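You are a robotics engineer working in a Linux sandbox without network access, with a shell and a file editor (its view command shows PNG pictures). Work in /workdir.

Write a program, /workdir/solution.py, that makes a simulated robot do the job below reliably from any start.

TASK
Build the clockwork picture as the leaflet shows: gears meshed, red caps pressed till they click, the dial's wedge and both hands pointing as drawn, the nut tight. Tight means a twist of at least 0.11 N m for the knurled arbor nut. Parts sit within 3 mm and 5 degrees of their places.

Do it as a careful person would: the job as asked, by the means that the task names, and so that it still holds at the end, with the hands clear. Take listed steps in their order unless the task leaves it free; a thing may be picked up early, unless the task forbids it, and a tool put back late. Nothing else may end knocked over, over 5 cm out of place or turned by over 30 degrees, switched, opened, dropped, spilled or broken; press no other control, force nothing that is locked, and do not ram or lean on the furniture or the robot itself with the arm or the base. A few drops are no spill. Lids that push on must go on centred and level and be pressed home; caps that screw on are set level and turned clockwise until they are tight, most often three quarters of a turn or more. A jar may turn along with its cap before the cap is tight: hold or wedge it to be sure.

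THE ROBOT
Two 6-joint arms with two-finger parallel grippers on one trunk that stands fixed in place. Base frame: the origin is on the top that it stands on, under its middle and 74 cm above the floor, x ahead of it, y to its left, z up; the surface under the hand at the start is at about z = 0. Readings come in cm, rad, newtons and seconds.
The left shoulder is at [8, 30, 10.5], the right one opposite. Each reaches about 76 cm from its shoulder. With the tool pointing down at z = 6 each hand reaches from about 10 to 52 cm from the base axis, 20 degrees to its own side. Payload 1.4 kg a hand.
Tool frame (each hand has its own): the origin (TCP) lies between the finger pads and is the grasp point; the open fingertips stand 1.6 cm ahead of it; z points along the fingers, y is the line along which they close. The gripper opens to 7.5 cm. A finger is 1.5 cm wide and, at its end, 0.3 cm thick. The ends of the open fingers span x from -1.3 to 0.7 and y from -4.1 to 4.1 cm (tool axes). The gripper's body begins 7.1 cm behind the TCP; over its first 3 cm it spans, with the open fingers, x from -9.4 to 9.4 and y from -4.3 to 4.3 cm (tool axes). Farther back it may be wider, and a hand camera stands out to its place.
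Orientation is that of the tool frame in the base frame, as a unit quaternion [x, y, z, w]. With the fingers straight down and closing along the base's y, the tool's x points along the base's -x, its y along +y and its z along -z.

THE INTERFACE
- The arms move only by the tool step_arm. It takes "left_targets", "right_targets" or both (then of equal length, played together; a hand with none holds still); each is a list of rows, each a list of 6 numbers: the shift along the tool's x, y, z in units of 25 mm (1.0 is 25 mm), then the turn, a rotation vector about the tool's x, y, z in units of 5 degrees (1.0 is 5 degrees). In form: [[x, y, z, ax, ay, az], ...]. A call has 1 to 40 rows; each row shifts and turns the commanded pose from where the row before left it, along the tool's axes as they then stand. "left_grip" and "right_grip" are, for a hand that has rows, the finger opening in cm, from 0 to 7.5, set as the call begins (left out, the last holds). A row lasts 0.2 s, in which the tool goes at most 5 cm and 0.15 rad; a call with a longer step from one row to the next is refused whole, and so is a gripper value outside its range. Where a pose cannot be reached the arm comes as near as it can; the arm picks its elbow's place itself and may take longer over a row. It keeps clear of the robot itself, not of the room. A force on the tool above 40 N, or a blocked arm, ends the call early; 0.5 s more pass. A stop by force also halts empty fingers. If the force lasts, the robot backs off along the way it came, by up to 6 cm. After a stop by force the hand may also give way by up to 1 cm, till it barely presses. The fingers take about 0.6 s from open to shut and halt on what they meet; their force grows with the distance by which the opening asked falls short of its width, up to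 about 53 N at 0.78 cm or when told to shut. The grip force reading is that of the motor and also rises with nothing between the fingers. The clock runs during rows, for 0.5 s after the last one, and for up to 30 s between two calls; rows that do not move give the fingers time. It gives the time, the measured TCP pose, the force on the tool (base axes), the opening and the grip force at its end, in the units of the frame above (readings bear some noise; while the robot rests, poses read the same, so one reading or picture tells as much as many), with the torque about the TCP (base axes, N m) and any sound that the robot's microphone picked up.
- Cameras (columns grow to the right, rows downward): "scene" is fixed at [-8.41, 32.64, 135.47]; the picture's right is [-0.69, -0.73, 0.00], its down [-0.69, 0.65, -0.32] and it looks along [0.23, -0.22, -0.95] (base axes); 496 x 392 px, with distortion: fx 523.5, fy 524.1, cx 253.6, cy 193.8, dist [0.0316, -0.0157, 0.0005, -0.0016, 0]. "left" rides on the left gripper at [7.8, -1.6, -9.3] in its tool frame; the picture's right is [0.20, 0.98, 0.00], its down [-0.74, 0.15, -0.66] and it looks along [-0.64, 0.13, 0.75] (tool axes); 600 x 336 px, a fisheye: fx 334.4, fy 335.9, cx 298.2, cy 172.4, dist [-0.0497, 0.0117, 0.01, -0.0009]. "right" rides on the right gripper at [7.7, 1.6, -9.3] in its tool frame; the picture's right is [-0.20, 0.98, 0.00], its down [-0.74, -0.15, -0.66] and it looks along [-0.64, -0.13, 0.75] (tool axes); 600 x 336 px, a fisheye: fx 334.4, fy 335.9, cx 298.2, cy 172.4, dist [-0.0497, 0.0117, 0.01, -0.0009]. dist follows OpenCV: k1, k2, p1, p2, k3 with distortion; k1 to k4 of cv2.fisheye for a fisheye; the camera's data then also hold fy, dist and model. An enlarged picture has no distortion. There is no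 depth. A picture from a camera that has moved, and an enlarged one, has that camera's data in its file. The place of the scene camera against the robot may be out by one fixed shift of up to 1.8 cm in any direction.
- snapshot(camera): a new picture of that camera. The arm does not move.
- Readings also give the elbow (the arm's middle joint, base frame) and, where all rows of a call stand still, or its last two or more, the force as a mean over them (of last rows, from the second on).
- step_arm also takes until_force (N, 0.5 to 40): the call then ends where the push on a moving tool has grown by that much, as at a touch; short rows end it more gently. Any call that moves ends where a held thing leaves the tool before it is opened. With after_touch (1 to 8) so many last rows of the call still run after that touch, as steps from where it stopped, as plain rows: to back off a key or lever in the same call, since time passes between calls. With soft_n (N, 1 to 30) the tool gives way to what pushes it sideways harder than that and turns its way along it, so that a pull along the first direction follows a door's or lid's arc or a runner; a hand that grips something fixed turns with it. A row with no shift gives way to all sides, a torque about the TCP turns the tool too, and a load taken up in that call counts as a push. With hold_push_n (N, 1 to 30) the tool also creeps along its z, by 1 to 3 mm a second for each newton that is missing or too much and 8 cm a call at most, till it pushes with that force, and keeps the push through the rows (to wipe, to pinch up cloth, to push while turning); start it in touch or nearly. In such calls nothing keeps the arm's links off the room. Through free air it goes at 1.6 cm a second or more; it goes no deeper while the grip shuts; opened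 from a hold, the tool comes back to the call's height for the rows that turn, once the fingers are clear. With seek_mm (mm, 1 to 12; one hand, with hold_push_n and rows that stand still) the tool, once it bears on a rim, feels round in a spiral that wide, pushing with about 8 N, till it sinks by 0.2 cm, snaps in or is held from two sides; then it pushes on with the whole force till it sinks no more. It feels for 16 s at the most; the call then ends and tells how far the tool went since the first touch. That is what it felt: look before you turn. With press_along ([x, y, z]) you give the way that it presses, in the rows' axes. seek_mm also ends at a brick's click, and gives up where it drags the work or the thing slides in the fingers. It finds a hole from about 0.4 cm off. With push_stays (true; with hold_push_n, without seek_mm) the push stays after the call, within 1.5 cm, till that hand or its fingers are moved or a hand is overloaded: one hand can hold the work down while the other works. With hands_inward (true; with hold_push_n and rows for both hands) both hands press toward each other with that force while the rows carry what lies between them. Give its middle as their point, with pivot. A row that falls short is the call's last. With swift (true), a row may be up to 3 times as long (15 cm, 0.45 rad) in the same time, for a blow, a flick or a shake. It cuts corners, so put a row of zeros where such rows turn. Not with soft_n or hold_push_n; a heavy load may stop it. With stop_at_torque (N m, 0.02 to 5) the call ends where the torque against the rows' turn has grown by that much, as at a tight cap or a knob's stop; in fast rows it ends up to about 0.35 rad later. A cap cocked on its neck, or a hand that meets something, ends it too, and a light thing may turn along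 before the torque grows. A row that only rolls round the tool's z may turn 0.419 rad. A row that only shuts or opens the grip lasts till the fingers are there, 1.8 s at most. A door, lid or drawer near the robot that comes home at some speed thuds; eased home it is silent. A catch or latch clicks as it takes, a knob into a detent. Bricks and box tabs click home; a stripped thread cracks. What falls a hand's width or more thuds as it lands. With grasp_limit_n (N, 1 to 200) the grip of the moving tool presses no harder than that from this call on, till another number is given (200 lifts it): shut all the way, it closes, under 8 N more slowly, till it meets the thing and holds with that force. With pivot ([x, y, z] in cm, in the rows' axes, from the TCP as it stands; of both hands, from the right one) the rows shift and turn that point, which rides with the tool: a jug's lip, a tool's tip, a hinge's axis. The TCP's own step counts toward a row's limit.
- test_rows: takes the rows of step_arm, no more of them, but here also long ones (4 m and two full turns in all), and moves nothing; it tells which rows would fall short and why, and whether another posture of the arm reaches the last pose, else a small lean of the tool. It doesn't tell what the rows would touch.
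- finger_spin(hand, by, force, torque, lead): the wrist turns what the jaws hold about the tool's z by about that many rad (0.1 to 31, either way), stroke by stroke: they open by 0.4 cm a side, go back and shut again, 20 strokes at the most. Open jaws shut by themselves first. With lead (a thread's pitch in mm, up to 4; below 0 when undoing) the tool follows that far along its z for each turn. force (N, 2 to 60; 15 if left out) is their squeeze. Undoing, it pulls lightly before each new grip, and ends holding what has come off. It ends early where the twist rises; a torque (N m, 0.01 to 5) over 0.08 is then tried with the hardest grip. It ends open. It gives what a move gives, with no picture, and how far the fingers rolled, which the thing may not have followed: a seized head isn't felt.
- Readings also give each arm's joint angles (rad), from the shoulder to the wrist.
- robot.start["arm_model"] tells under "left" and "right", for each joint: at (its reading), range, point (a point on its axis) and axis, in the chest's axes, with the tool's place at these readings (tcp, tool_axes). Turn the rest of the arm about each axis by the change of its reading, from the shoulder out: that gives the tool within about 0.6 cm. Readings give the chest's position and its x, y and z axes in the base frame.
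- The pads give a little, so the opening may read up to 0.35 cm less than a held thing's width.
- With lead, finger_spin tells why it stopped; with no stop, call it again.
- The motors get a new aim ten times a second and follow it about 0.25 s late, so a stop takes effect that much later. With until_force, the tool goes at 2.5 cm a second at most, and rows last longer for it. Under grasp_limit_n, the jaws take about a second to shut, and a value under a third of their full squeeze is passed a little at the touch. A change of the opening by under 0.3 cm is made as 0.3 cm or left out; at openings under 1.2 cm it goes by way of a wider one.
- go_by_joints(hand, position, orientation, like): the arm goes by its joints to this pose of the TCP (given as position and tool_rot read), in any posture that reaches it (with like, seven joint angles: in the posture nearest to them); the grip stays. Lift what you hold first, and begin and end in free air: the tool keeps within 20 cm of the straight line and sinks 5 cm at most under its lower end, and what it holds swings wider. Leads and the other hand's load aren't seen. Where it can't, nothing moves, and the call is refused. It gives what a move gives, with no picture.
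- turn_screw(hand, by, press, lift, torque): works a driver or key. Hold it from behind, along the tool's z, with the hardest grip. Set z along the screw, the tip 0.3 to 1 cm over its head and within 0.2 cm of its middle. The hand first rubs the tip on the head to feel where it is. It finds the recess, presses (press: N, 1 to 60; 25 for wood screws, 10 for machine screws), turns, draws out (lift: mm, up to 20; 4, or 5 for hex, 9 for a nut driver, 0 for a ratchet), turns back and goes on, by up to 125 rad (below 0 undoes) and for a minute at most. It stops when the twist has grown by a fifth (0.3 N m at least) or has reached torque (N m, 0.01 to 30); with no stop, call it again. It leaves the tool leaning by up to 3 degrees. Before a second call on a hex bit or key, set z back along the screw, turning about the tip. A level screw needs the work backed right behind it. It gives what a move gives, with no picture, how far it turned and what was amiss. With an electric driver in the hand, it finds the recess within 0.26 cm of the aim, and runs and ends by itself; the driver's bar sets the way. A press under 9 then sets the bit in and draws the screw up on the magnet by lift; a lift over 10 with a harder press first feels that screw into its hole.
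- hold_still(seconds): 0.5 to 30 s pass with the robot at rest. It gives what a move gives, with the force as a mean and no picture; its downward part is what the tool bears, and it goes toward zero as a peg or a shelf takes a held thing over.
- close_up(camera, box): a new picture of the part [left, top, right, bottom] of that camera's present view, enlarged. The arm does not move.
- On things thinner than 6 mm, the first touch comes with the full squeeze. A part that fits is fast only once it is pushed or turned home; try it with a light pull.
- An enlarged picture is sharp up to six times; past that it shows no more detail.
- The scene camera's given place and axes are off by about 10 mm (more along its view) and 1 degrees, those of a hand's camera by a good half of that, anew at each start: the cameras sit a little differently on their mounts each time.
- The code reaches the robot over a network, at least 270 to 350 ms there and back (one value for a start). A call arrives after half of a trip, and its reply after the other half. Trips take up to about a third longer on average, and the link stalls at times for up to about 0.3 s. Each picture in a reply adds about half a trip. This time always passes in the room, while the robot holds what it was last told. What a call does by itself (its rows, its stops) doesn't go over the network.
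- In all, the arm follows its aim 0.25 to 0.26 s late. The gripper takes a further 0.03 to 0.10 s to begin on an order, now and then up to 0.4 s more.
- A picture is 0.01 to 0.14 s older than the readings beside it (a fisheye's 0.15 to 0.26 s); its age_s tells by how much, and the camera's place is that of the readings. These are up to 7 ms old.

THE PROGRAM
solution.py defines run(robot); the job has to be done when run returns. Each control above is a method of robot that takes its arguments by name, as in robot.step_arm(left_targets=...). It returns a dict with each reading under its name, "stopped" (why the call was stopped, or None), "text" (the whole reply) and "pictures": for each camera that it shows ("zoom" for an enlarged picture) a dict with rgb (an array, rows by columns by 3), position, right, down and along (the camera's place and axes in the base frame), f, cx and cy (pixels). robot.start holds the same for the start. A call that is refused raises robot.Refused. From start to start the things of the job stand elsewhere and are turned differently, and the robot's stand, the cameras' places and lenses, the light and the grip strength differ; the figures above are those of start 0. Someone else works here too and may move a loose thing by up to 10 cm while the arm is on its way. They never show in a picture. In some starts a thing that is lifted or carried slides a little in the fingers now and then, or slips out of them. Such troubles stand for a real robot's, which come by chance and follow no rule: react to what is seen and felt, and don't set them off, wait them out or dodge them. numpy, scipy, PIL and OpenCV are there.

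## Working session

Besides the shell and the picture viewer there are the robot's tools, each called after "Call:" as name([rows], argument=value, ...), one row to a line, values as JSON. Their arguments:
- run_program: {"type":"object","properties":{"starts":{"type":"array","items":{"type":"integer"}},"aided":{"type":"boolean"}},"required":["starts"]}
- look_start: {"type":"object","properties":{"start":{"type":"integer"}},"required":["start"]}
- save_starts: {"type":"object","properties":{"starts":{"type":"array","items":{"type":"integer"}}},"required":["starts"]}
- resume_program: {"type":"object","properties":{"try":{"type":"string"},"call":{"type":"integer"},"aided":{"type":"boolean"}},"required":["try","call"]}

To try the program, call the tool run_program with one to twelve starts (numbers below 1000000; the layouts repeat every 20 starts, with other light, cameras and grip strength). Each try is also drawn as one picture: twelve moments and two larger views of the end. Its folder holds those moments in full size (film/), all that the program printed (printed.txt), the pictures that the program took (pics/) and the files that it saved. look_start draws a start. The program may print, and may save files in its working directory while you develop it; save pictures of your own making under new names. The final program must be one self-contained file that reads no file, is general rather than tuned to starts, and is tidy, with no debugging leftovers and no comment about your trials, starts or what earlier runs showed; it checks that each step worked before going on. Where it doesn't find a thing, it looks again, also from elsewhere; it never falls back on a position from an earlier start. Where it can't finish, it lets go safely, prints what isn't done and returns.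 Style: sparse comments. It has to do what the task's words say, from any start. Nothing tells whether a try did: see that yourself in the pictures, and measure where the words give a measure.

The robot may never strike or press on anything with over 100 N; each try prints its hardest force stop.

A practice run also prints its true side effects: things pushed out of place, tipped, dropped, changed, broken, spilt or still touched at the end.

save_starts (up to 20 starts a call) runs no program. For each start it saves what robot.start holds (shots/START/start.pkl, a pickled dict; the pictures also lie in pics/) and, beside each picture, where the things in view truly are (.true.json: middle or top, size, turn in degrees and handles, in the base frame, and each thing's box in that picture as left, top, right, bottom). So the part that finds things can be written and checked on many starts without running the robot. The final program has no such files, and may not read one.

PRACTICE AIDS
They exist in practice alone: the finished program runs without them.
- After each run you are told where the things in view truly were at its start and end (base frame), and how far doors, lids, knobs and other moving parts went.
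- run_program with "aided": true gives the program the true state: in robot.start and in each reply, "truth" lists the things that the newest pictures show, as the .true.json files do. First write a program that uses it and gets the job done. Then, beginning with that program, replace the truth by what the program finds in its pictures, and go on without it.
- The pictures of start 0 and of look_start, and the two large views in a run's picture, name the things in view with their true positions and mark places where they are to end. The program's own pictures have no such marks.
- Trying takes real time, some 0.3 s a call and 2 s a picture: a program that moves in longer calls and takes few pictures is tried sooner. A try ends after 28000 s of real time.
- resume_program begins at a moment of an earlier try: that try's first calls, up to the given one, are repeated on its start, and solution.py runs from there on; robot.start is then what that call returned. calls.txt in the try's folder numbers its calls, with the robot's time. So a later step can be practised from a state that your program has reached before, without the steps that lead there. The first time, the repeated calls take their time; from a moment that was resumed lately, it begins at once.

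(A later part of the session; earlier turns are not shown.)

Call:
run_program(starts=[1001,1007,1009,2000,2003,2004,2005,3000,3001,3008,3012,3017])

```text
start 1001: the program ran to its end; ended at 360 s after 196 calls; force stops 0; side effects: none; picture: runs/012_start1001/film.png
truly, at the start (base frame, cm): painted slate with axles middle [26.1, 14.4, 2.6], turned 170.0 degrees; brass gear wheel middle [38.0, 48.3, 1.4], turned -104.0 degrees; silver gear wheel middle [25.6, 41.7, 1.4], turned 5.0 degrees; copper gear wheel middle [25.1, 30.4, 1.4], turned -105.0 degrees; black gear wheel middle [39.5, 35.3, 1.3], turned -111.0 degrees; blue gear wheel middle [16.6, 48.2, 0.8], turned -116.0 degrees; clock dial middle [34.0, -6.7, 1.0], turned 98.0 degrees; black hour hand middle [33.4, -26.2, 1.1], turned -91.0 degrees; blue minute hand middle [28.0, -19.0, 1.1], turned 64.0 degrees; red axle cap middle [27.8, -8.6, 1.3], turned -136.0 degrees; red axle cap middle [18.7, -23.1, 0.7], turned 84.0 degrees; red axle cap middle [20.4, -7.3, 1.3], turned 90.0 degrees; red axle cap middle [29.0, -27.9, 1.3], turned -68.0 degrees; red axle cap middle [18.7, -30.7, 0.7], turned 150.0 degrees; knurled arbor nut middle [38.3, -22.8, 1.2], turned 88.0 degrees; gear wheel board middle [29.5, 39.5, 0.3], turned -90.0 degrees
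truly, at the end (base frame, cm): painted slate with axles middle [26.1, 14.4, 2.6], turned 170.0 degrees; brass gear wheel middle [35.2, 14.1, 2.5], turned -157.0 degrees; silver gear wheel middle [31.5, 17.6, 2.5], turned -64.0 degrees; copper gear wheel middle [27.6, 15.3, 2.5], turned -177.0 degrees; black gear wheel middle [23.5, 14.5, 2.5], turned 115.0 degrees; blue gear wheel middle [21.1, 17.5, 2.5], turned 136.0 degrees; clock dial middle [34.0, -6.7, 1.0], turned 98.0 degrees; black hour hand middle [33.4, -26.2, 1.1], turned -91.0 degrees; blue minute hand middle [28.0, -19.0, 1.1], turned 64.0 degrees; red axle cap middle [27.8, -8.6, 1.3], turned -136.0 degrees; red axle cap middle [18.7, -23.1, 0.7], turned 84.0 degrees; red axle cap middle [20.4, -7.3, 1.3], turned 90.0 degrees; red axle cap middle [29.0, -27.9, 1.3], turned -68.0 degrees; red axle cap middle [18.7, -30.7, 0.7], turned 150.0 degrees; knurled arbor nut middle [38.3, -22.8, 1.2], turned 88.0 degrees; gear wheel board middle [29.5, 39.5, 0.3], turned -90.0 degrees

start 1007: the program ran to its end; ended at 266 s after 163 calls; force stops 0; side effects: none; picture: runs/012_start1007/film.png
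truly, at the start (base frame, cm): painted slate with axles middle [34.8, 16.2, 2.6], turned -90.0 degrees; brass gear wheel middle [41.0, 52.3, 1.4], turned -176.0 degrees; silver gear wheel middle [21.5, 46.4, 0.8], turned -86.0 degrees; copper gear wheel middle [43.7, 36.0, 1.4], turned -91.0 degrees; black gear wheel middle [28.4, 56.8, 1.4], turned -111.0 degrees; blue gear wheel middle [29.0, 47.9, 1.4], turned 39.0 degrees; clock dial middle [23.8, -25.9, 0.9], turned -106.0 degrees; black hour hand middle [24.1, -10.4, 0.8], turned 148.0 degrees; blue minute hand middle [45.9, -12.6, 0.5], turned -89.0 degrees; red axle cap middle [35.8, -27.9, 0.9], turned -110.0 degrees; red axle cap middle [40.1, -17.2, 1.3], turned -108.0 degrees; red axle cap middle [43.3, -26.7, 1.3], turned -160.0 degrees; red axle cap middle [23.9, -16.7, 0.7], turned 47.0 degrees; red axle cap middle [36.4, -19.5, 1.3], turned 117.0 degrees; knurled arbor nut middle [26.0, -5.8, 1.2], turned 76.0 degrees; gear wheel board middle [34.5, 44.5, 0.3], turned -90.0 degrees
truly, at the end (base frame, cm): painted slate with axles middle [34.8, 16.2, 2.6], turned -90.0 degrees; brass gear wheel middle [33.5, 25.2, 2.5], turned 123.0 degrees; silver gear wheel middle [30.6, 21.0, 2.5], turned -81.0 degrees; copper gear wheel middle [33.6, 17.5, 2.5], turned 162.0 degrees; black gear wheel middle [35.0, 13.6, 2.5], turned 141.0 degrees; blue gear wheel middle [32.6, 10.7, 2.5], turned -24.0 degrees; clock dial middle [23.8, -25.9, 0.9], turned -106.0 degrees; black hour hand middle [24.1, -10.4, 0.8], turned 148.0 degrees; blue minute hand middle [45.9, -12.6, 0.5], turned -89.0 degrees; red axle cap middle [35.8, -27.9, 0.9], turned -110.0 degrees; red axle cap middle [40.1, -17.2, 1.3],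 turned -108.0 degrees; red axle cap middle [43.3, -26.7, 1.3], turned -160.0 degrees; red axle cap middle [23.9, -16.7, 0.7], turned 47.0 degrees; red axle cap middle [36.4, -19.5, 1.3], turned 117.0 degrees; knurled arbor nut middle [26.0, -5.8, 1.2], turned 76.0 degrees; napkin middle [30.0, -40.3, 2.0], its own corners [[29.1, -31.5, 0.1], [27.7, -38.5, 0.6], [29.0, -50.7, 0.1], [38.1, -34.4, 0.1]], 24% lying open

start 1009: the program ran to its end; ended at 326 s after 185 calls; force stops 0; side effects: none; picture: runs/012_start1009/film.png
truly, at the start (base frame, cm): painted slate with axles middle [31.5, 6.5, 2.6], turned -175.0 degrees; brass gear wheel middle [41.1, 41.4, 1.4], turned -123.0 degrees; silver gear wheel middle [29.3, 34.0, 1.4], turned -90.0 degrees; copper gear wheel middle [35.6, 26.1, 1.4], turned 167.0 degrees; black gear wheel middle [29.0, 46.5, 1.4], turned -47.0 degrees; blue gear wheel middle [12.6, 40.6, 0.8], turned -3.0 degrees; clock dial middle [30.3, -17.2, 1.1], turned 81.0 degrees; black hour hand middle [36.2, -27.9, 1.1], turned -35.0 degrees; blue minute hand middle [42.9, -27.0, 1.1], turned -119.0 degrees; red axle cap middle [39.1, -22.7, 1.3], turned -131.0 degrees; red axle cap middle [36.9, -10.8, 0.7], turned 175.0 degrees; red axle cap middle [35.7, -37.8, 1.3], turned 144.0 degrees; red axle cap middle [44.6, -12.8, 1.0], turned 172.0 degrees; red axle cap middle [40.8, -15.1, 1.3], turned -20.0 degrees; knurled arbor nut middle [30.9, -30.8, 1.2], turned 69.0 degrees; gear wheel board middle [34.5, 34.5, 0.3], turned -90.0 degrees
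truly, at the end (base frame, cm): painted slate with axles middle [31.5, 6.5, 2.6], turned -175.0 degrees; brass gear wheel middle [40.3, 8.5, 2.5], turned -176.0 degrees; silver gear wheel middle [35.8, 11.1, 2.5], turned -137.0 degrees; copper gear wheel middle [32.7, 7.8, 2.5], turned 138.0 degrees; black gear wheel middle [28.8, 6.0, 2.5], turned -123.0 degrees; blue gear wheel middle [25.8, 8.3, 2.5], turned 151.0 degrees; clock dial middle [30.3, -17.2, 1.1], turned 81.0 degrees; black hour hand middle [36.2, -27.9, 1.1], turned -35.0 degrees; blue minute hand middle [42.9, -27.0, 1.1], turned -119.0 degrees; red axle cap middle [39.1, -22.7, 1.3], turned -131.0 degrees; red axle cap middle [36.9, -10.8, 0.7], turned 175.0 degrees; red axle cap middle [35.7, -37.8, 1.3], turned 144.0 degrees; red axle cap middle [44.6, -12.8, 1.0], turned 172.0 degrees; red axle cap middle [40.8, -15.1, 1.3], turned -20.0 degrees; knurled arbor nut middle [30.9, -30.8, 1.2], turned 69.0 degrees; gear wheel board middle [34.5, 34.5, 0.3], turned -90.0 degrees

start 2000: the program ran to its end; ended at 301 s after 196 calls; force stops 0; side effects: none; picture: runs/012_start2000/film.png
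truly, at the start (base frame, cm): painted slate with axles middle [29.1, 0.2, 2.6], turned -87.0 degrees; brass gear wheel middle [40.3, 30.7, 1.2], turned 85.0 degrees; silver gear wheel middle [17.0, 32.1, 0.8], turned 179.0 degrees; copper gear wheel middle [40.1, 40.7, 1.2], turned -28.0 degrees; black gear wheel middle [24.3, 24.3, 1.4], turned -26.0 degrees; blue gear wheel middle [24.3, 37.0, 1.4], turned -90.0 degrees; clock dial middle [30.1, -18.4, 1.1], turned 172.0 degrees; black hour hand middle [28.3, -41.8, 1.1], turned 130.0 degrees; blue minute hand middle [38.7, -38.8, 1.4], turned 103.0 degrees; red axle cap middle [20.7, -32.8, 1.3], turned 103.0 degrees; red axle cap middle [40.2, -32.0, 0.7], turned -179.0 degrees; red axle cap middle [27.9, -29.1, 1.3], turned -169.0 degrees; red axle cap middle [36.9, -26.7, 1.3], turned 95.0 degrees; knurled arbor nut middle [39.9, -18.7, 0.7], turned -147.0 degrees; gear wheel board middle [29.5, 29.5, 0.3], turned -90.0 degrees; clock parts board middle [29.5, -29.5, 0.3], turned -90.0 degrees
truly, at the end (base frame, cm): painted slate with axles middle [29.1, 0.2, 2.6], turned -87.0 degrees; brass gear wheel middle [40.3, 30.7, 1.2], turned 85.0 degrees; silver gear wheel middle [17.0, 32.1, 0.8], turned 179.0 degrees; copper gear wheel middle [40.1, 40.7, 1.2], turned -28.0 degrees; black gear wheel middle [24.3, 24.3, 1.4], turned -26.0 degrees; blue gear wheel middle [24.3, 37.0, 1.4], turned -90.0 degrees; clock dial middle [30.1, -18.4, 1.1], turned 172.0 degrees; black hour hand middle [28.3, -41.8, 1.1], turned 130.0 degrees; blue minute hand middle [38.7, -38.8, 1.3], turned 103.0 degrees; red axle cap middle [24.7, 4.8, 4.0], turned 105.0 degrees; red axle cap middle [7.8, -52.9, 0.8], turned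 101.0 degrees; red axle cap middle [27.8, 1.5, 4.0], turned -45.0 degrees; red axle cap middle [27.4, 9.2, 4.0], turned -32.0 degrees; red axle cap middle [36.9, -26.7, 1.3], turned 95.0 degrees; knurled arbor nut middle [39.9, -18.6, 0.7], turned -147.0 degrees; clock parts board middle [29.5, -29.5, 0.3], turned -90.0 degrees

start 2003: the program ran to its end; ended at 311 s after 209 calls; force stops 0; side effects: kit napkin was pushed out of place; picture: runs/012_start2003/film.png
truly, at the start (base frame, cm): painted slate with axles middle [24.2, 14.4, 2.6], turned -88.0 degrees; brass gear wheel middle [31.0, 52.7, 1.4], turned -117.0 degrees; silver gear wheel middle [8.4, 49.7, 0.8], turned 21.0 degrees; copper gear wheel middle [21.8, 35.2, 1.4], turned -69.0 degrees; black gear wheel middle [29.5, 37.2, 1.4], turned -124.0 degrees; blue gear wheel middle [19.6, 49.5, 1.4], turned 88.0 degrees; clock dial middle [27.9, -8.2, 1.1], turned 165.0 degrees; black hour hand middle [22.1, -19.4, 1.1], turned 102.0 degrees; blue minute hand middle [28.8, -17.7, 1.1], turned 70.0 degrees; red axle cap middle [20.4, -14.5, 1.3], turned 9.0 degrees; red axle cap middle [15.6, -13.2, 1.3], turned 43.0 degrees; red axle cap middle [31.8, -28.2, 0.7], turned -176.0 degrees; red axle cap middle [22.5, -25.9, 1.3], turned -135.0 degrees; red axle cap middle [21.7, -10.0, 1.3], turned -111.0 degrees; knurled arbor nut middle [34.9, -11.2, 0.7], turned 63.0 degrees; clockwork leaflet middle [49.7, 16.3, 13.3], turned -87.0 degrees
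truly, at the end (base frame, cm): painted slate with axles middle [18.1, -12.7, 2.6], turned -85.0 degrees; brass gear wheel middle [31.0, 52.7, 1.4], turned -117.0 degrees; copper gear wheel middle [21.8, 35.2, 1.4], turned -69.0 degrees; black gear wheel middle [29.5, 37.2, 1.4], turned -124.0 degrees; blue gear wheel middle [19.6, 49.5, 1.4], turned 88.0 degrees; clock dial middle [31.2, -30.8, 1.1], turned 179.0 degrees; black hour hand middle [28.4, -42.9, 1.1], turned 117.0 degrees; blue minute hand middle [34.5, -39.6, 1.1], turned 85.0 degrees; red axle cap middle [25.6, -38.7, 1.3], turned 23.0 degrees; red axle cap middle [20.6, -38.6, 1.3], turned 57.0 degrees; red axle cap middle [36.4, -49.7, 0.7], turned -143.0 degrees; red axle cap middle [29.9, -48.8, 1.3], turned -135.0 degrees; red axle cap middle [16.0, -3.8, 4.0], turned -142.0 degrees; knurled arbor nut middle [35.1, -18.3, 0.6], turned 41.0 degrees; clock parts board middle [29.5, -37.8, 0.3], turned -76.0 degrees; gear wheel board middle [24.5, 44.5, 0.3], turned -90.0 degrees

start 2004: the program crashed; ended at 177 s after 93 calls; force stops 0; side effects: axle cap is still touched; picture: runs/012_start2004/film.png
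truly, at the start (base frame, cm): painted slate with axles middle [29.6, 10.4, 2.6], turned -97.0 degrees; brass gear wheel middle [35.3, 44.9, 1.4], turned 29.0 degrees; silver gear wheel middle [16.4, 45.7, 0.8], turned 64.0 degrees; copper gear wheel middle [29.1, 31.5, 1.4], turned -104.0 degrees; black gear wheel middle [37.8, 35.4, 1.4], turned 180.0 degrees; blue gear wheel middle [25.8, 40.6, 1.4], turned 4.0 degrees; clock dial middle [38.7, -30.9, 0.9], turned 27.0 degrees; black hour hand middle [26.7, -22.2, 1.1], turned -1.0 degrees; blue minute hand middle [19.0, -20.3, 1.1], turned 170.0 degrees; red axle cap middle [25.6, -29.6, 1.3], turned -102.0 degrees; red axle cap middle [28.0, -8.3, 1.3], turned 126.0 degrees; red axle cap middle [19.2, -33.8, 0.7], turned -21.0 degrees; red axle cap middle [16.8, -10.3, 0.7], turned -84.0 degrees; red axle cap middle [30.8, -18.0, 1.3], turned -17.0 degrees; knurled arbor nut middle [37.6, -10.3, 1.2], turned -158.0 degrees; gear wheel board middle [29.5, 39.5, 0.3], turned -90.0 degrees
truly, at the end (base frame, cm): painted slate with axles middle [29.6, 10.4, 2.6], turned -97.0 degrees; brass gear wheel middle [35.3, 44.9, 1.4], turned 29.0 degrees; silver gear wheel middle [16.4, 45.7, 0.8], turned 64.0 degrees; copper gear wheel middle [29.1, 31.5, 1.4], turned -104.0 degrees; black gear wheel middle [37.8, 35.4, 1.4], turned 180.0 degrees; blue gear wheel middle [25.8, 40.6, 1.4], turned 4.0 degrees; clock dial middle [38.7, -30.9, 0.9], turned 27.0 degrees; black hour hand middle [26.7, -22.2, 1.1], turned -1.0 degrees; blue minute hand middle [19.0, -20.3, 1.1], turned 170.0 degrees; red axle cap middle [25.6, -29.6, 1.3], turned -102.0 degrees; red axle cap middle [29.5, 19.5, 4.0], turned -83.0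 degrees; red axle cap middle [21.4, -11.9, 7.6], turned 131.0 degrees; red axle cap middle [30.8, -18.0, 1.3], turned -17.0 degrees; knurled arbor nut middle [37.6, -10.3, 1.2], turned -158.0 degrees; clock parts board middle [28.5, -19.0, 0.3], turned -93.0 degrees; gear wheel board middle [29.5, 39.5, 0.3], turned -90.0 degrees
Traceback (most recent call last):
  File "/workdir/src/job.py", line 272, in install
    arm, direct = self.pick(part, seats)
                  ~~~~~~~~~^^^^^^^^^^^^^
  File "/workdir/src/job.py", line 71, in pick
    self.check_load(arm)
    ~~~~~~~~~~~~~~~^^^^^
  File "/workdir/src/job.py", line 100, in check_load
    raise Setback(f"the {kind.name} is not seen in the fingers")
arm.Setback: the cap is not seen in the fingers

During handling of the above exception, another exception occurred:

Traceback (most recent call last):
  File "solution.py", line 9, in run
    Job(robot).run({1:KINDS[:5],2:[CAP],3:KINDS[6:],4:[NUT]}.get(mode,KINDS))
    ~~~~~~~~~~~~~~^^^^^^^^^^^^^^^^^^^^^^^^^^^^^^^^^^^^^^^^^^^^^^^^^^^^^^^^^^^
  File "/workdir/src/job.py", line 300, in run
    if not self.install(*step):
           ~~~~~~~~~~~~^^^^^^^
  File "/workdir/src/job.py", line 286, in install
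    self.set_down(arm, seats)
    ~~~~~~~~~~~~~^^^^^^^^^^^^
  File "/workdir/src/job.py", line 129, in set_down
    self.check_load(arm)
    ~~~~~~~~~~~~~~~^^^^^
  File "/workdir/src/job.py", line 100, in check_load
    raise Setback(f"the {kind.name} is not seen in the fingers")
arm.Setback: the cap is not seen in the fingers

start 2005: the program ran to its end; ended at 303 s after 189 calls; force stops 0; side effects: none; picture: runs/012_start2005/film.png
truly, at the start (base frame, cm): painted slate with axles middle [26.6, 0.8, 2.6], turned -173.0 degrees; brass gear wheel middle [45.5, 41.6, 1.2], turned -142.0 degrees; silver gear wheel middle [21.4, 38.2, 0.8], turned 74.0 degrees; copper gear wheel middle [31.4, 21.6, 1.3], turned 15.0 degrees; black gear wheel middle [36.1, 47.7, 1.2], turned -34.0 degrees; blue gear wheel middle [29.5, 34.0, 1.4], turned -178.0 degrees; clock dial middle [35.9, -16.1, 1.1], turned 59.0 degrees; black hour hand middle [28.7, -28.6, 1.1], turned 165.0 degrees; blue minute hand middle [39.7, -24.3, 1.1], turned 49.0 degrees; red axle cap middle [24.3, -16.1, 1.0], turned -141.0 degrees; red axle cap middle [44.8, -24.3, 0.7], turned -106.0 degrees; red axle cap middle [40.2, -35.3, 1.3], turned 55.0 degrees; red axle cap middle [45.2, -14.4, 0.7], turned -97.0 degrees; red axle cap middle [36.7, -40.8, 0.8], turned -13.0 degrees; knurled arbor nut middle [33.0, -32.9, 1.2], turned -144.0 degrees; clock parts board middle [34.5, -24.5, 0.3], turned -90.0 degrees
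truly, at the end (base frame, cm): painted slate with axles middle [26.6, 0.8, 2.6], turned -173.0 degrees; brass gear wheel middle [45.5, 41.6, 1.2], turned -142.0 degrees; silver gear wheel middle [21.4, 38.2, 0.8], turned 74.0 degrees; copper gear wheel middle [31.4, 21.6, 1.3], turned 15.0 degrees; black gear wheel middle [36.1, 47.7, 1.2], turned -34.0 degrees; blue gear wheel middle [29.5, 34.0, 1.4], turned -178.0 degrees; clock dial middle [35.9, -16.1, 1.1], turned 59.0 degrees; black hour hand middle [28.7, -28.6, 1.1], turned 165.0 degrees; blue minute hand middle [39.7, -24.3, 1.1], turned 49.0 degrees; red axle cap middle [30.8, 5.5, 4.0], turned 169.0 degrees; red axle cap middle [27.8, 2.1, 4.0], turned -135.0 degrees; red axle cap middle [24.0, 0.2, 4.0], turned -175.0 degrees; red axle cap middle [35.4, 3.1, 4.0], turned -75.0 degrees; red axle cap middle [20.9, 2.4, 4.0], turned 126.0 degrees; knurled arbor nut middle [33.0, -32.9, 1.2], turned -144.0 degrees; gear wheel board middle [34.5, 34.5, 0.3], turned -90.0 degrees

start 3000: the program ran to its end; ended at 441 s after 164 calls; force stops 0; side effects: none; picture: runs/012_start3000/film.png
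truly, at the start (base frame, cm): painted slate with axles middle [29.1, 0.2, 2.6], turned -87.0 degrees; brass gear wheel middle [40.3, 30.7, 1.2], turned 85.0 degrees; silver gear wheel middle [17.0, 32.1, 0.8], turned 179.0 degrees; copper gear wheel middle [40.1, 40.7, 1.2], turned -28.0 degrees; black gear wheel middle [24.3, 24.3, 1.4], turned -26.0 degrees; blue gear wheel middle [24.3, 37.0, 1.4], turned -90.0 degrees; clock dial middle [30.1, -18.4, 1.1], turned 172.0 degrees; black hour hand middle [28.3, -41.8, 1.1], turned 130.0 degrees; blue minute hand middle [38.7, -38.8, 1.4], turned 103.0 degrees; red axle cap middle [20.7, -32.8, 1.3], turned 103.0 degrees; red axle cap middle [17.2, -41.9, 0.7], turned 66.0 degrees; red axle cap middle [40.2, -32.0, 0.7], turned -179.0 degrees; red axle cap middle [27.9, -29.1, 1.3], turned -169.0 degrees; red axle cap middle [36.9, -26.7, 1.3], turned 95.0 degrees; knurled arbor nut middle [39.9, -18.7, 0.7], turned -147.0 degrees; gear wheel board middle [29.5, 29.5, 0.3], turned -90.0 degrees
truly, at the end (base frame, cm): painted slate with axles middle [29.1, 0.2, 2.6], turned -87.0 degrees; brass gear wheel middle [40.3, 30.7, 1.2], turned 85.0 degrees; silver gear wheel middle [17.0, 32.1, 0.8], turned 179.0 degrees; copper gear wheel middle [40.1, 40.7, 1.2], turned -28.0 degrees; black gear wheel middle [24.3, 24.3, 1.4], turned -26.0 degrees; blue gear wheel middle [24.3, 37.0, 1.4], turned -90.0 degrees; clock dial middle [33.9, -8.7, 2.0], turned -87.0 degrees; black hour hand middle [34.0, -9.5, 2.9], turned -177.0 degrees; blue minute hand middle [33.9, -7.8, 3.8], turned 2.0 degrees; red axle cap middle [20.7, -32.8, 1.3], turned 103.0 degrees; red axle cap middle [17.2, -41.9, 0.7], turned 66.0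 degrees; red axle cap middle [40.2, -32.0, 0.7], turned -179.0 degrees; red axle cap middle [27.9, -29.1, 1.3], turned -169.0 degrees; red axle cap middle [36.9, -26.7, 1.3], turned 95.0 degrees; knurled arbor nut middle [33.9, -8.7, 4.9], turned 135.0 degrees; clock parts board middle [29.5, -29.5, 0.3], turned -90.0 degrees

start 3001: the program ran to its end; ended at 176 s after 70 calls; force stops 0; side effects: none; picture: runs/012_start3001/film.png
truly, at the start (base frame, cm): painted slate with axles middle [26.1, 14.4, 2.6], turned 170.0 degrees; brass gear wheel middle [38.0, 48.3, 1.4], turned -104.0 degrees; silver gear wheel middle [25.6, 41.7, 1.4], turned 5.0 degrees; copper gear wheel middle [25.1, 30.4, 1.4], turned -105.0 degrees; black gear wheel middle [39.5, 35.3, 1.3], turned -111.0 degrees; blue gear wheel middle [16.6, 48.2, 0.8], turned -116.0 degrees; clock dial middle [34.0, -6.7, 1.0], turned 98.0 degrees; black hour hand middle [33.4, -26.2, 1.1], turned -91.0 degrees; blue minute hand middle [28.0, -19.0, 1.1], turned 64.0 degrees; red axle cap middle [27.8, -8.6, 1.3], turned -136.0 degrees; red axle cap middle [20.4, -7.3, 1.3], turned 90.0 degrees; red axle cap middle [29.0, -27.9, 1.3], turned -68.0 degrees; knurled arbor nut middle [38.3, -22.8, 1.2], turned 88.0 degrees; gear wheel board middle [29.5, 39.5, 0.3], turned -90.0 degrees; clock parts board middle [29.5, -19.5, 0.3], turned -90.0 degrees; clockwork leaflet middle [56.9, 16.3, 13.3], turned -88.0 degrees
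truly, at the end (base frame, cm): painted slate with axles middle [26.1, 14.4, 2.6], turned 170.0 degrees; brass gear wheel middle [38.0, 48.3, 1.4], turned -104.0 degrees; silver gear wheel middle [25.6, 41.7, 1.4], turned 5.0 degrees; copper gear wheel middle [25.1, 30.4, 1.4], turned -105.0 degrees; black gear wheel middle [39.5, 35.3, 1.3], turned -111.0 degrees; blue gear wheel middle [16.6, 48.2, 0.8], turned -116.0 degrees; clock dial middle [34.0, -6.7, 1.0], turned 98.0 degrees; black hour hand middle [33.4, -26.2, 1.1], turned -91.0 degrees; blue minute hand middle [28.0, -19.0, 1.1], turned 64.0 degrees; red axle cap middle [27.8, -8.6, 1.3], turned -136.0 degrees; red axle cap middle [18.7, -23.1, 0.7], turned 84.0 degrees; red axle cap middle [20.4, -7.3, 1.3], turned 90.0 degrees; red axle cap middle [29.0, -27.9, 1.3], turned -68.0 degrees; red axle cap middle [18.7, -30.7, 0.7], turned 150.0 degrees; knurled arbor nut middle [38.3, -22.8, 1.2], turned 88.0 degrees; gear wheel board middle [29.5, 39.5, 0.3], turned -90.0 degrees

start 3008: the program ran to its end; ended at 400 s after 143 calls; force stops 0; side effects: none; picture: runs/012_start3008/film.png
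truly, at the start (base frame, cm): painted slate with axles middle [34.5, 5.0, 2.6], turned -90.0 degrees; brass gear wheel middle [43.2, 42.0, 1.4], turned 177.0 degrees; silver gear wheel middle [26.3, 35.5, 1.4], turned -19.0 degrees; copper gear wheel middle [42.7, 24.8, 1.4], turned 148.0 degrees; black gear wheel middle [23.8, 29.0, 1.1], turned -124.0 degrees; blue gear wheel middle [24.1, 43.0, 1.2], turned 121.0 degrees; clock dial middle [42.7, -24.4, 1.1], turned -58.0 degrees; black hour hand middle [27.9, -16.5, 1.1], turned 4.0 degrees; blue minute hand middle [35.5, -30.2, 1.1], turned -166.0 degrees; red axle cap middle [45.3, -11.0, 0.7], turned 158.0 degrees; red axle cap middle [36.6, -36.8, 1.3], turned 4.0 degrees; red axle cap middle [30.0, -31.6, 1.3], turned 82.0 degrees; red axle cap middle [31.7, -21.2, 1.3], turned -152.0 degrees; red axle cap middle [35.2, -16.1, 1.3], turned -68.0 degrees; knurled arbor nut middle [28.0, -38.3, 1.2], turned -117.0 degrees; clock parts board middle [33.9, -27.3, 0.3], turned -86.0 degrees
truly, at the end (base frame, cm): painted slate with axles middle [34.5, 5.0, 2.6], turned -90.0 degrees; brass gear wheel middle [43.2, 42.0, 1.4], turned 177.0 degrees; silver gear wheel middle [26.3, 35.5, 1.4], turned -19.0 degrees; copper gear wheel middle [42.7, 24.8, 1.4], turned 148.0 degrees; black gear wheel middle [23.8, 29.0, 1.1], turned -124.0 degrees; blue gear wheel middle [24.1, 43.0, 1.2], turned 121.0 degrees; clock dial middle [38.8, -4.2, 2.0], turned -90.0 degrees; black hour hand middle [38.8, -4.9, 2.9], turned -180.0 degrees; blue minute hand middle [38.8, -3.3, 3.8], turned 0.0 degrees; red axle cap middle [45.3, -11.0, 0.7], turned 158.0 degrees; red axle cap middle [36.6, -36.8, 1.3], turned 4.0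 degrees; red axle cap middle [30.0, -31.6, 1.3], turned 82.0 degrees; red axle cap middle [31.7, -21.2, 1.3], turned -152.0 degrees; red axle cap middle [35.2, -16.1, 1.3], turned -68.0 degrees; knurled arbor nut middle [38.8, -4.2, 4.9], turned -149.0 degrees; gear wheel board middle [34.5, 34.5, 0.3], turned -90.0 degrees

start 3012: the program ran to its end; ended at 526 s after 215 calls; force stops 0; side effects: none; picture: runs/012_start3012/film.png
truly, at the start (base frame, cm): painted slate with axles middle [34.2, 6.2, 2.6], turned -93.0 degrees; brass gear wheel middle [44.5, 45.0, 1.4], turned 29.0 degrees; silver gear wheel middle [30.4, 34.1, 1.4], turned -89.0 degrees; copper gear wheel middle [42.8, 33.8, 1.4], turned 170.0 degrees; black gear wheel middle [31.9, 47.0, 1.4], turned -114.0 degrees; blue gear wheel middle [16.8, 40.9, 0.8], turned 166.0 degrees; clock dial middle [45.4, -19.4, 0.9], turned -157.0 degrees; black hour hand middle [37.9, -12.7, 1.1], turned -73.0 degrees; blue minute hand middle [46.0, -36.0, 0.5], turned -65.0 degrees; red axle cap middle [25.7, -37.9, 0.7], turned 97.0 degrees; red axle cap middle [34.0, -18.8, 1.3], turned 172.0 degrees; red axle cap middle [25.8, -24.3, 1.3], turned 51.0 degrees; red axle cap middle [25.7, -30.2, 1.3], turned -43.0 degrees; red axle cap middle [28.9, -10.9, 1.3], turned -162.0 degrees; knurled arbor nut middle [32.3, -25.1, 1.2], turned 32.0 degrees; gear wheel board middle [35.6, 34.7, 0.3], turned -89.0 degrees
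truly, at the end (base frame, cm): painted slate with axles middle [34.2, 6.2, 2.6], turned -93.0 degrees; brass gear wheel middle [44.5, 45.0, 1.4], turned 29.0 degrees; silver gear wheel middle [30.4, 34.1, 1.4], turned -89.0 degrees; copper gear wheel middle [42.8, 33.8, 1.4], turned 170.0 degrees; black gear wheel middle [31.9, 47.0, 1.4], turned -114.0 degrees; clock dial middle [37.9, -3.3, 2.0], turned -93.0 degrees; black hour hand middle [37.9, -4.0, 2.9], turned 177.0 degrees; blue minute hand middle [38.1, -2.3, 3.8], turned -7.0 degrees; red axle cap middle [25.7, -37.9, 0.7], turned 97.0 degrees; red axle cap middle [34.1, -18.9, 1.3], turned 172.0 degrees; red axle cap middle [25.8, -24.3, 1.3], turned 51.0 degrees; red axle cap middle [25.8, -30.2, 1.3], turned -43.0 degrees; red axle cap middle [28.9, -10.9, 1.3], turned -162.0 degrees; knurled arbor nut middle [38.0, -3.3, 4.9], turned 76.0 degrees; gear wheel board middle [35.6, 34.7, 0.3], turned -89.0 degrees; napkin middle [30.0, -50.3, 2.0], its own corners [[29.1, -41.5, 0.1], [27.7, -48.5, 0.6], [29.0, -60.7, 0.1], [38.1, -44.4, 0.1]], 24% lying open

start 3017: the program ran to its end; ended at 402 s after 151 calls; force stops 0; side effects: none; picture: runs/012_start3017/film.png
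truly, at the start (base frame, cm): painted slate with axles middle [31.3, 9.5, 2.6], turned -87.0 degrees; brass gear wheel middle [39.4, 49.5, 1.4], turned -151.0 degrees; silver gear wheel middle [8.3, 47.5, 0.8], turned 18.0 degrees; copper gear wheel middle [37.5, 29.7, 1.4], turned 103.0 degrees; black gear wheel middle [20.9, 28.6, 1.4], turned -171.0 degrees; blue gear wheel middle [25.4, 44.1, 1.4], turned 55.0 degrees; clock dial middle [33.9, -11.3, 1.1], turned -17.0 degrees; black hour hand middle [20.0, -23.7, 1.1], turned 176.0 degrees; blue minute hand middle [18.9, -10.2, 0.8], turned 115.0 degrees; red axle cap middle [25.9, -25.5, 1.3], turned 37.0 degrees; red axle cap middle [30.9, -21.7, 1.3], turned 87.0 degrees; red axle cap middle [20.8, -31.1, 1.3], turned -152.0 degrees; red axle cap middle [36.7, -28.4, 1.3], turned -134.0 degrees; red axle cap middle [39.3, -17.5, 1.0], turned -85.0 degrees; knurled arbor nut middle [34.8, -33.3, 1.2], turned -150.0 degrees; gear wheel board middle [30.1, 39.6, 0.3], turned -91.0 degrees
truly, at the end (base frame, cm): painted slate with axles middle [31.4, 9.5, 2.6], turned -87.0 degrees; brass gear wheel middle [39.4, 49.5, 1.4], turned -151.0 degrees; copper gear wheel middle [37.5, 29.7, 1.4], turned 103.0 degrees; black gear wheel middle [20.9, 28.6, 1.4], turned -171.0 degrees; blue gear wheel middle [25.4, 44.1, 1.4], turned 55.0 degrees; clock dial middle [36.1, 0.6, 2.1], turned -87.0 degrees; black hour hand middle [36.2, -0.1, 3.0], turned -176.0 degrees; blue minute hand middle [36.2, 1.5, 3.9], turned -3.0 degrees; red axle cap middle [25.9, -25.5, 1.3], turned 37.0 degrees; red axle cap middle [30.9, -21.7, 1.3], turned 87.0 degrees; red axle cap middle [20.8, -31.1, 1.3], turned -152.0 degrees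; red axle cap middle [36.7, -28.4, 1.3], turned -134.0 degrees; red axle cap middle [39.3, -17.5, 1.0], turned -85.0 degrees; knurled arbor nut middle [36.1, 0.6, 5.0], turned 65.0 degrees; napkin middle [25.0, -45.3, 2.0], its own corners [[24.1, -36.5, 0.1], [22.7, -43.5, 0.6], [24.0, -55.7, 0.1], [33.1, -39.4, 0.1]], 24% lying open; gear wheel board middle [30.1, 39.6, 0.3], turned -91.0 degrees
```

```bash
cd /workdir/runs; grep -h 'PECK\|SNAP' 012_start1*/log.txt 012_start3*/log.txt | cut -c1-90 | awk '{printf "%s%s", $0, (NR%2?"  ||  ":"\n")}'; echo; grep  'PECK\|SNAP' 012_start2*/log.txt | cut -c10-110 | sed 's/log.txt://'| awk '{printf "%s%s", $0, (NR%2?"  ||  ":"\n")}'; echo; grep 'SETBACK\|FAILED\|halfway\|leant' 012_*/log.txt | cut -c10-150| sed 's/log.txt://'
```

```text
55 PECK brass gear 0 [0.09 -0.08 1.67] [-0.04 -0.11 -0.00]   ||  58 PECK brass gear 1 [-0.03 0.03 0.01] [0.02 0.04 -0.00] 
90 PECK silver gear 0 [-0.00 -0.03 0.01] [0.02 -0.03 0.00]   ||  111 PECK copper gear 0 [-0.06 0.07 1.67] [0.00 0.10 0.00] 
114 PECK copper gear 1 [0.01 0.13 1.68] [-0.09 0.09 -0.00]   ||  117 PECK copper gear 2 [0.11 -0.03 1.68] [-0.07 -0.09 0.00] 
120 PECK copper gear 3 [-0.20 0.01 1.67] [0.14 0.14 0.00]   ||  123 PECK copper gear 4 [-0.08 0.06 1.67] [0.02 0.09 -0.00] 
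126 PECK copper gear 5 [-0.15 0.03 1.67] [0.10 0.12 -0.00]   ||  129 PECK copper gear 6 [-0.20 0.03 1.67] [0.13 0.15 -0.00] 
132 PECK copper gear 7 [-0.00 -0.05 0.01] [0.03 -0.03 0.00]   ||  153 PECK black gear 0 [-0.00 -0.01 0.03] [0.01 -0.01 -0.00] 
188 PECK blue gear 0 [0.01 -0.00 0.45] [-0.01 -0.00 0.00]   ||  191 PECK blue gear 1 [0.04 0.01 -0.00] [-0.04 0.01 -0.00] 
58 PECK brass gear 0 [0.11 -0.04 1.66] [-0.05 -0.10 0.01]   ||  61 PECK brass gear 1 [-0.03 -0.03 0.00] [0.04 -0.00 -0.01] 
83 PECK silver gear 0 [0.04 0.10 1.67] [-0.09 0.07 -0.00]   ||  86 PECK silver gear 1 [-0.04 -0.02 0.01] [0.05 -0.00 0.00] 
107 PECK copper gear 0 [-0.02 0.03 0.01] [-0.02 0.02 -0.00]   ||  131 PECK black gear 0 [-0.01 0.08 1.67] [-0.05 0.06 -0.00] 
134 PECK black gear 1 [-0.01 0.11 1.70] [-0.08 0.08 0.00]   ||  137 PECK black gear 2 [-0.02 -0.02 0.05] [0.03 0.01 -0.00] 
158 PECK blue gear 0 [0.02 0.03 0.00] [-0.03 0.02 0.00]   ||  57 PECK brass gear 0 [0.18 0.01 1.69] [-0.18 -0.02 0.00] 
60 PECK brass gear 1 [0.02 -0.03 0.00] [-0.02 -0.03 -0.00]   ||  84 PECK silver gear 0 [-0.04 0.00 0.01] [0.04 0.01 -0.00] 
105 PECK copper gear 0 [0.00 -0.04 0.00] [-0.01 -0.04 -0.00]   ||  126 PECK black gear 0 [0.14 0.07 1.69] [-0.15 0.05 0.00] 
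129 PECK black gear 1 [0.00 -0.03 0.02] [0.00 -0.03 0.00]   ||  171 PECK blue gear 0 [-0.18 -0.01 1.68] [-0.16 0.09 0.00] 
174 PECK blue gear 1 [0.06 -0.10 1.67] [0.09 0.07 -0.00]   ||  177 PECK blue gear 2 [0.03 0.02 1.28] [0.02 -0.03 -0.00] 
180 PECK blue gear 3 [-0.00 0.04 0.01] [-0.02 -0.04 -0.00]   ||  54 PECK dial 0 [0.03 0.05 0.18] [-0.02 -0.06 0.00] 
57 PECK dial 1 [0.01 0.06 -0.05] [-0.04 -0.04 0.00]   ||  81 PECK hour hand 0 [-0.02 0.02 -0.03] [0.00 -0.03 -0.00] 
123 PECK minute hand 0 [-0.03 0.01 -0.06] [0.03 -0.02 -0.00]   ||  51 PECK dial 0 [0.04 -0.02 -0.04] [0.04 0.01 0.00] 
72 PECK hour hand 0 [-0.04 -0.04 0.17] [-0.04 -0.05 0.00]   ||  75 PECK hour hand 1 [-0.01 -0.00 -0.09] [0.00 -0.01 0.00] 
96 PECK minute hand 0 [0.04 0.05 0.01] [-0.04 -0.04 0.00]   ||  69 PECK dial 0 [0.04 0.00 0.10] [-0.03 -0.03 -0.00] 
93 PECK hour hand 0 [-0.03 0.01 0.23] [-0.03 0.03 0.00]   ||  123 PECK hour hand 0 [-0.04 -0.01 0.10] [-0.00 -0.04 0.00] 
144 PECK minute hand 0 [0.03 -0.01 0.01] [0.02 -0.02 -0.00]   ||  60 PECK dial 0 [0.02 0.02 0.05] [-0.02 -0.01 -0.00] 
84 PECK hour hand 0 [-0.03 0.01 0.07] [0.02 -0.03 0.00]   ||  109 PECK minute hand 0 [0.02 -0.00 -0.05] [0.01 0.02 -0.00] 

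2000/55 PECK cap 0 [-0.00 -0.02 0.21] [-0.00 -0.02 0.00]   ||  2000/56 SNAP 15 snap
2000/79 PECK cap 0 [0.04 0.05 0.34] [-0.07 -0.01 -0.00]   ||  2000/80 SNAP 15 snap
2000/114 PECK cap 0 [-0.02 -0.01 0.30] [-0.00 -0.02 0.00]   ||  2000/115 SNAP 15 snap
2003/58 PECK cap 0 [0.02 -0.04 0.13] [-0.02 -0.03 0.00]   ||  2003/59 SNAP 15 snap
2004/58 PECK cap 0 [0.01 -0.02 0.09] [0.01 0.02 -0.00]   ||  2004/59 SNAP 15 snap
2005/50 PECK cap 0 [0.03 -0.01 0.09] [0.00 -0.03 -0.00]   ||  2005/51 SNAP 15 snap
2005/79 PECK cap 0 [0.02 0.02 0.10] [-0.02 0.02 -0.00]   ||  2005/80 SNAP 15 snap
2005/112 PECK cap 0 [-0.02 0.03 0.13] [-0.03 0.03 -0.00]   ||  2005/113 SNAP 15 snap
2005/139 PECK cap 0 [0.03 -0.01 0.11] [-0.02 0.03 0.00]   ||  2005/140 SNAP 15 snap
2005/181 PECK cap 0 [-0.02 0.03 0.28] [-0.01 -0.03 0.00]   ||  2005/182 SNAP 15 snap

1001/71 SETBACK the silver gear left the fingers
1001/166 SETBACK the blue gear left the fingers
1009/139 SETBACK the fingers do not get round the blue gear
1009/145 SETBACK the fingers do not get round the blue gear
1009/151 SETBACK the fingers do not get round the blue gear
2000/130 halfway 150.06 False 997 114.73 [23.02 -1.59 1.86 1.59 0.70 0.01]
2000/132 halfway 150.06 False 1175 114.45 [23.02 -1.59 1.86 1.59 0.70 0.01]
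2000/145 halfway 79.64 False 1175 81.04 [22.99 -1.60 1.66 -1.54 0.17 0.01]
2000/147 halfway 79.64 False 1297 81.29 [22.99 -1.60 1.66 -1.54 0.17 0.01]
2000/156 SETBACK the cap is not where it was
2000/166 SETBACK the cap is not where it was
2000/195 SETBACK the cap is out of reach
2000/195 FAILED cap
2003/65 SETBACK the cap is not home
2003/93 SETBACK the cap does not line up
2003/93 halfway 8.17 True 563 10.89 [37.01 -1.15 2.02 -0.00 -0.12 -0.08]
2003/95 halfway 8.17 True 614 1.87 [34.33 -1.27 2.02 -0.00 -0.12 -0.08]
2003/97 halfway 8.17 True 630 3.59 [35.28 -1.28 2.02 -0.00 -0.12 -0.08]
2003/130 SETBACK the cap does not line up
2003/130 halfway 8.68 True 630 4.65 [35.34 -1.28 1.90 -0.00 -0.12 -0.09]
2003/132 halfway 8.68 True 623 3.63 [35.34 -1.28 1.90 -0.00 -0.12 -0.09]
2003/166 SETBACK the cap does not line up
2003/166 halfway 9.50 True 624 4.61 [35.33 -1.28 2.01 -0.00 -0.13 -0.10]
2003/168 halfway 9.50 True 610 3.61 [35.33 -1.28 2.01 -0.00 -0.13 -0.10]
2003/201 SETBACK the cap does not line up
2003/201 halfway 8.69 True 607 4.95 [35.09 -1.34 1.86 -0.00 -0.12 -0.10]
2003/203 halfway 8.69 True 614 3.96 [35.09 -1.34 1.86 -0.00 -0.12 -0.10]
2003/208 FAILED cap
2004/74 halfway 149.64 False 762 115.13 [23.42 0.89 1.72 1.56 -0.70 0.01]
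2004/76 halfway 149.64 False 771 115.21 [23.42 0.89 1.72 1.56 -0.70 0.01]
2004/90 SETBACK the cap is not seen in the fingers
2004/90 halfway 60.21 True 771 9.80 [22.97 0.88 1.93 -0.36 -0.21 -0.57]
2004/92 halfway 60.21 True 806 10.04 [22.97 0.88 1.93 -0.36 -0.21 -0.57]
2005/154 halfway 59.91 True 831 9.30 [23.13 -1.15 1.94 0.86 -0.46 0.40]
2005/156 halfway 59.91 True 941 8.53 [23.13 -1.15 1.94 0.86 -0.46 0.40]
3000/93 halfway 19.43 True 175 3.05 [20.20 -0.33 2.01 -1.42 -0.34 -0.05]
3000/95 halfway 19.43 True 269 1.33 [26.20 -0.29 2.01 -1.41 -0.34 -0.05]
3000/97 halfway 19.43 True 357 1.44 [19.97 -1.36 2.01 -0.36 -0.12 -0.32]
3000/99 halfway 19.43 True 467 0.63 [22.88 -1.74 2.01 -0.00 -0.00 -0.34]
3001/45 SETBACK the dial is not where it was
3001/51 SETBACK the dial is not where it was
3001/57 SETBACK the dial is not where it was
3001/63 SETBACK the dial is not where it was
3001/69 SETBACK the dial is not where it was
3001/69 FAILED dial
3012/49 SETBACK the dial left the fingers
3012/96 SETBACK the hour hand is not seen in the fingers
3012/96 halfway 1.64 True 597 2.12 [20.56 0.83 1.69 -1.93 -0.03 0.01]
3012/98 halfway 1.64 True 586 1.60 [20.65 0.89 1.69 -1.93 -0.03 0.01]
3012/187 SETBACK the nut is not home
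```

```bash
cd /workdir/runs && sed -n '/===== nut/,$p' 012_start3017/log.txt | cut -c1-420 | tail -52
```

```text
115    step right 7 [34.08 -32.95 6.59] F [-0.40 -0.70 0.00] 3.63   t=195
116 look nut 0.89 132.17 [34.03 -32.77 1.13] [-0.32 -0.00 -0.08] 0.46
116 choose nut [(61, 'r', False), (4, 'r', True)]
117    step right 4 [34.00 -32.61 4.26] F [0.30 -0.70 0.50] 3.63   t=198
118 look nut 0.87 129.68 [34.02 -32.68 1.15] [-0.02 0.09 0.02] 0.47
119    step right 7 [34.04 -32.65 2.40] F [-0.60 -0.20 0.10] 3.63   t=200
119 grasp miss [-0.01 0.02 0.07] 0.33
120    step right 4 [34.08 -32.67 2.36] F [0.74 -0.36 3.04] 2.37   t=202
121    step right 4 [34.20 -32.70 3.93] F [-0.10 -0.40 -1.50] 2.37   t=204
122 load nut 0.85 101.73 [0.04 0.00 1.83] d [0.03 0.00 -0.02] [-0.10 0.06 -0.33] axis [-0.21 -0.10]
123    step right 26 [37.00 0.65 8.63] F [0.20 0.80 0.60] 2.37   t=211
124 sight 0.84 421.45 2.36
124 learn right [0.12 -0.02 -0.04] [0.17 0.99 -0.00] -> [0.00 -0.00 -0.01] [0.15 0.77 -0.00] [-0.03 -0.11 0.41 1.47 -2.05 1.77] [29.85 10.25] -85.41
125 load nut 0.86 103.16 [0.05 0.01 1.82] d [0.00 0.00 -0.01] [0.03 -0.01 0.00] axis [-0.21 -0.07]
125 off [-2.23 -0.14 2.48] [0.19 -1.03 -2.02]
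126    step right 3 [34.79 1.54 7.82] F [1.50 1.50 -0.30] 2.37   t=213
127 sight 0.82 528.86 0.12
128 load nut 0.84 101.32 [0.05 0.01 1.82] d [0.00 0.00 -0.00] [-0.00 0.02 -0.05] axis [-0.23 -0.07]
128 off [0.06 0.01 1.64] [0.52 -0.34 0.71]
129    step right 4 [34.82 1.38 7.57] F [0.90 1.40 -0.10] 2.37   t=216
130 sight 0.84 512.33 0.06
131 load nut 0.82 99.21 [0.05 0.01 1.82] d [-0.00 -0.00 0.00] [-0.00 -0.00 0.04] axis [-0.23 -0.08]
131 off [-0.00 0.14 1.40] [0.17 0.09 -0.28]
131 off [-0.00 0.14 1.40] [0.17 0.09 -0.28]
132    step right 7 [34.87 1.46 6.61] F [1.60 2.00 3.60] 2.37   t=220
133 sight 0.85 465.39 0.07
134 load nut 0.87 104.96 [0.06 0.01 1.82] d [0.00 0.00 -0.00] [-0.14 0.09 -0.00] axis [-0.32 -0.21]
134 off [-0.03 0.02 0.48] [0.14 0.11 -0.29]
135    step right 6 [34.90 1.43 6.57] F [0.71 1.90 5.32] 2.37   t=223
136 sight 0.85 464.40 0.05
137 load nut 0.87 104.85 [0.05 0.01 1.81] d [-0.00 0.00 -0.00] [-0.06 -0.02 -0.00] axis [-0.30 -0.27]
137 off [-0.03 0.02 0.48] [0.14 0.10 -0.28]
138 spin [35.00 1.75 6.05] [1.62 1.28 -0.04] 3.82 None fingers rolled: 12.008 | strokes: 5 t=270
139 sight 0.88 347.30 0.33
139 off [0.06 -0.35 -0.12] [-1.02 -0.29 -145.26]
140 nut 0.83 [0.06 -0.33 1.37]
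140 off [0.04 -0.00 0.33] [0.11 0.05 -144.02]
141 spin [35.05 1.96 5.53] [-1.01 -1.21 -1.46] 3.80 None fingers rolled: 12.008 | strokes: 5 t=326
142 sight 0.87 292.49 0.15
142 off [-0.18 -0.19 -0.13] [-0.57 0.47 -109.84]
143 nut 0.85 [0.35 -0.37 1.05]
143 off [0.03 0.02 0.18] [0.13 0.19 -163.48]
144 spin [34.86 1.53 4.77] [-1.35 -1.62 -0.35] 3.82 the twist at the wrist rose to the torque asked for fingers rolled: 6.056 | strokes: 7 | stopped: the twist at the wrist rose to the torque asked for t=391
145 sight 0.83 419.10 0.11
145 off [-0.23 0.45 -0.54] [0.14 1.27 -133.20]
146 nut 0.83 [0.04 -0.01 0.42]
146 off [0.01 0.03 0.09] [0.15 0.08 -132.90]
147    step right 4 [34.87 1.53 4.79] F [-0.20 -0.03 0.08] 3.40   t=394
148    step right 5 [34.90 1.55 7.39] F [-2.50 -2.70 0.50] 3.40   t=396
149 sight 0.85 542.57 0.05
150 inspect nut 0.83 123.06 [0.01 0.04 0.10] [0.09 -0.06 -12.97]
151    step right 22 [25.83 -36.29 12.74] F [0.96 -0.37 0.57] 3.40   t=402
```

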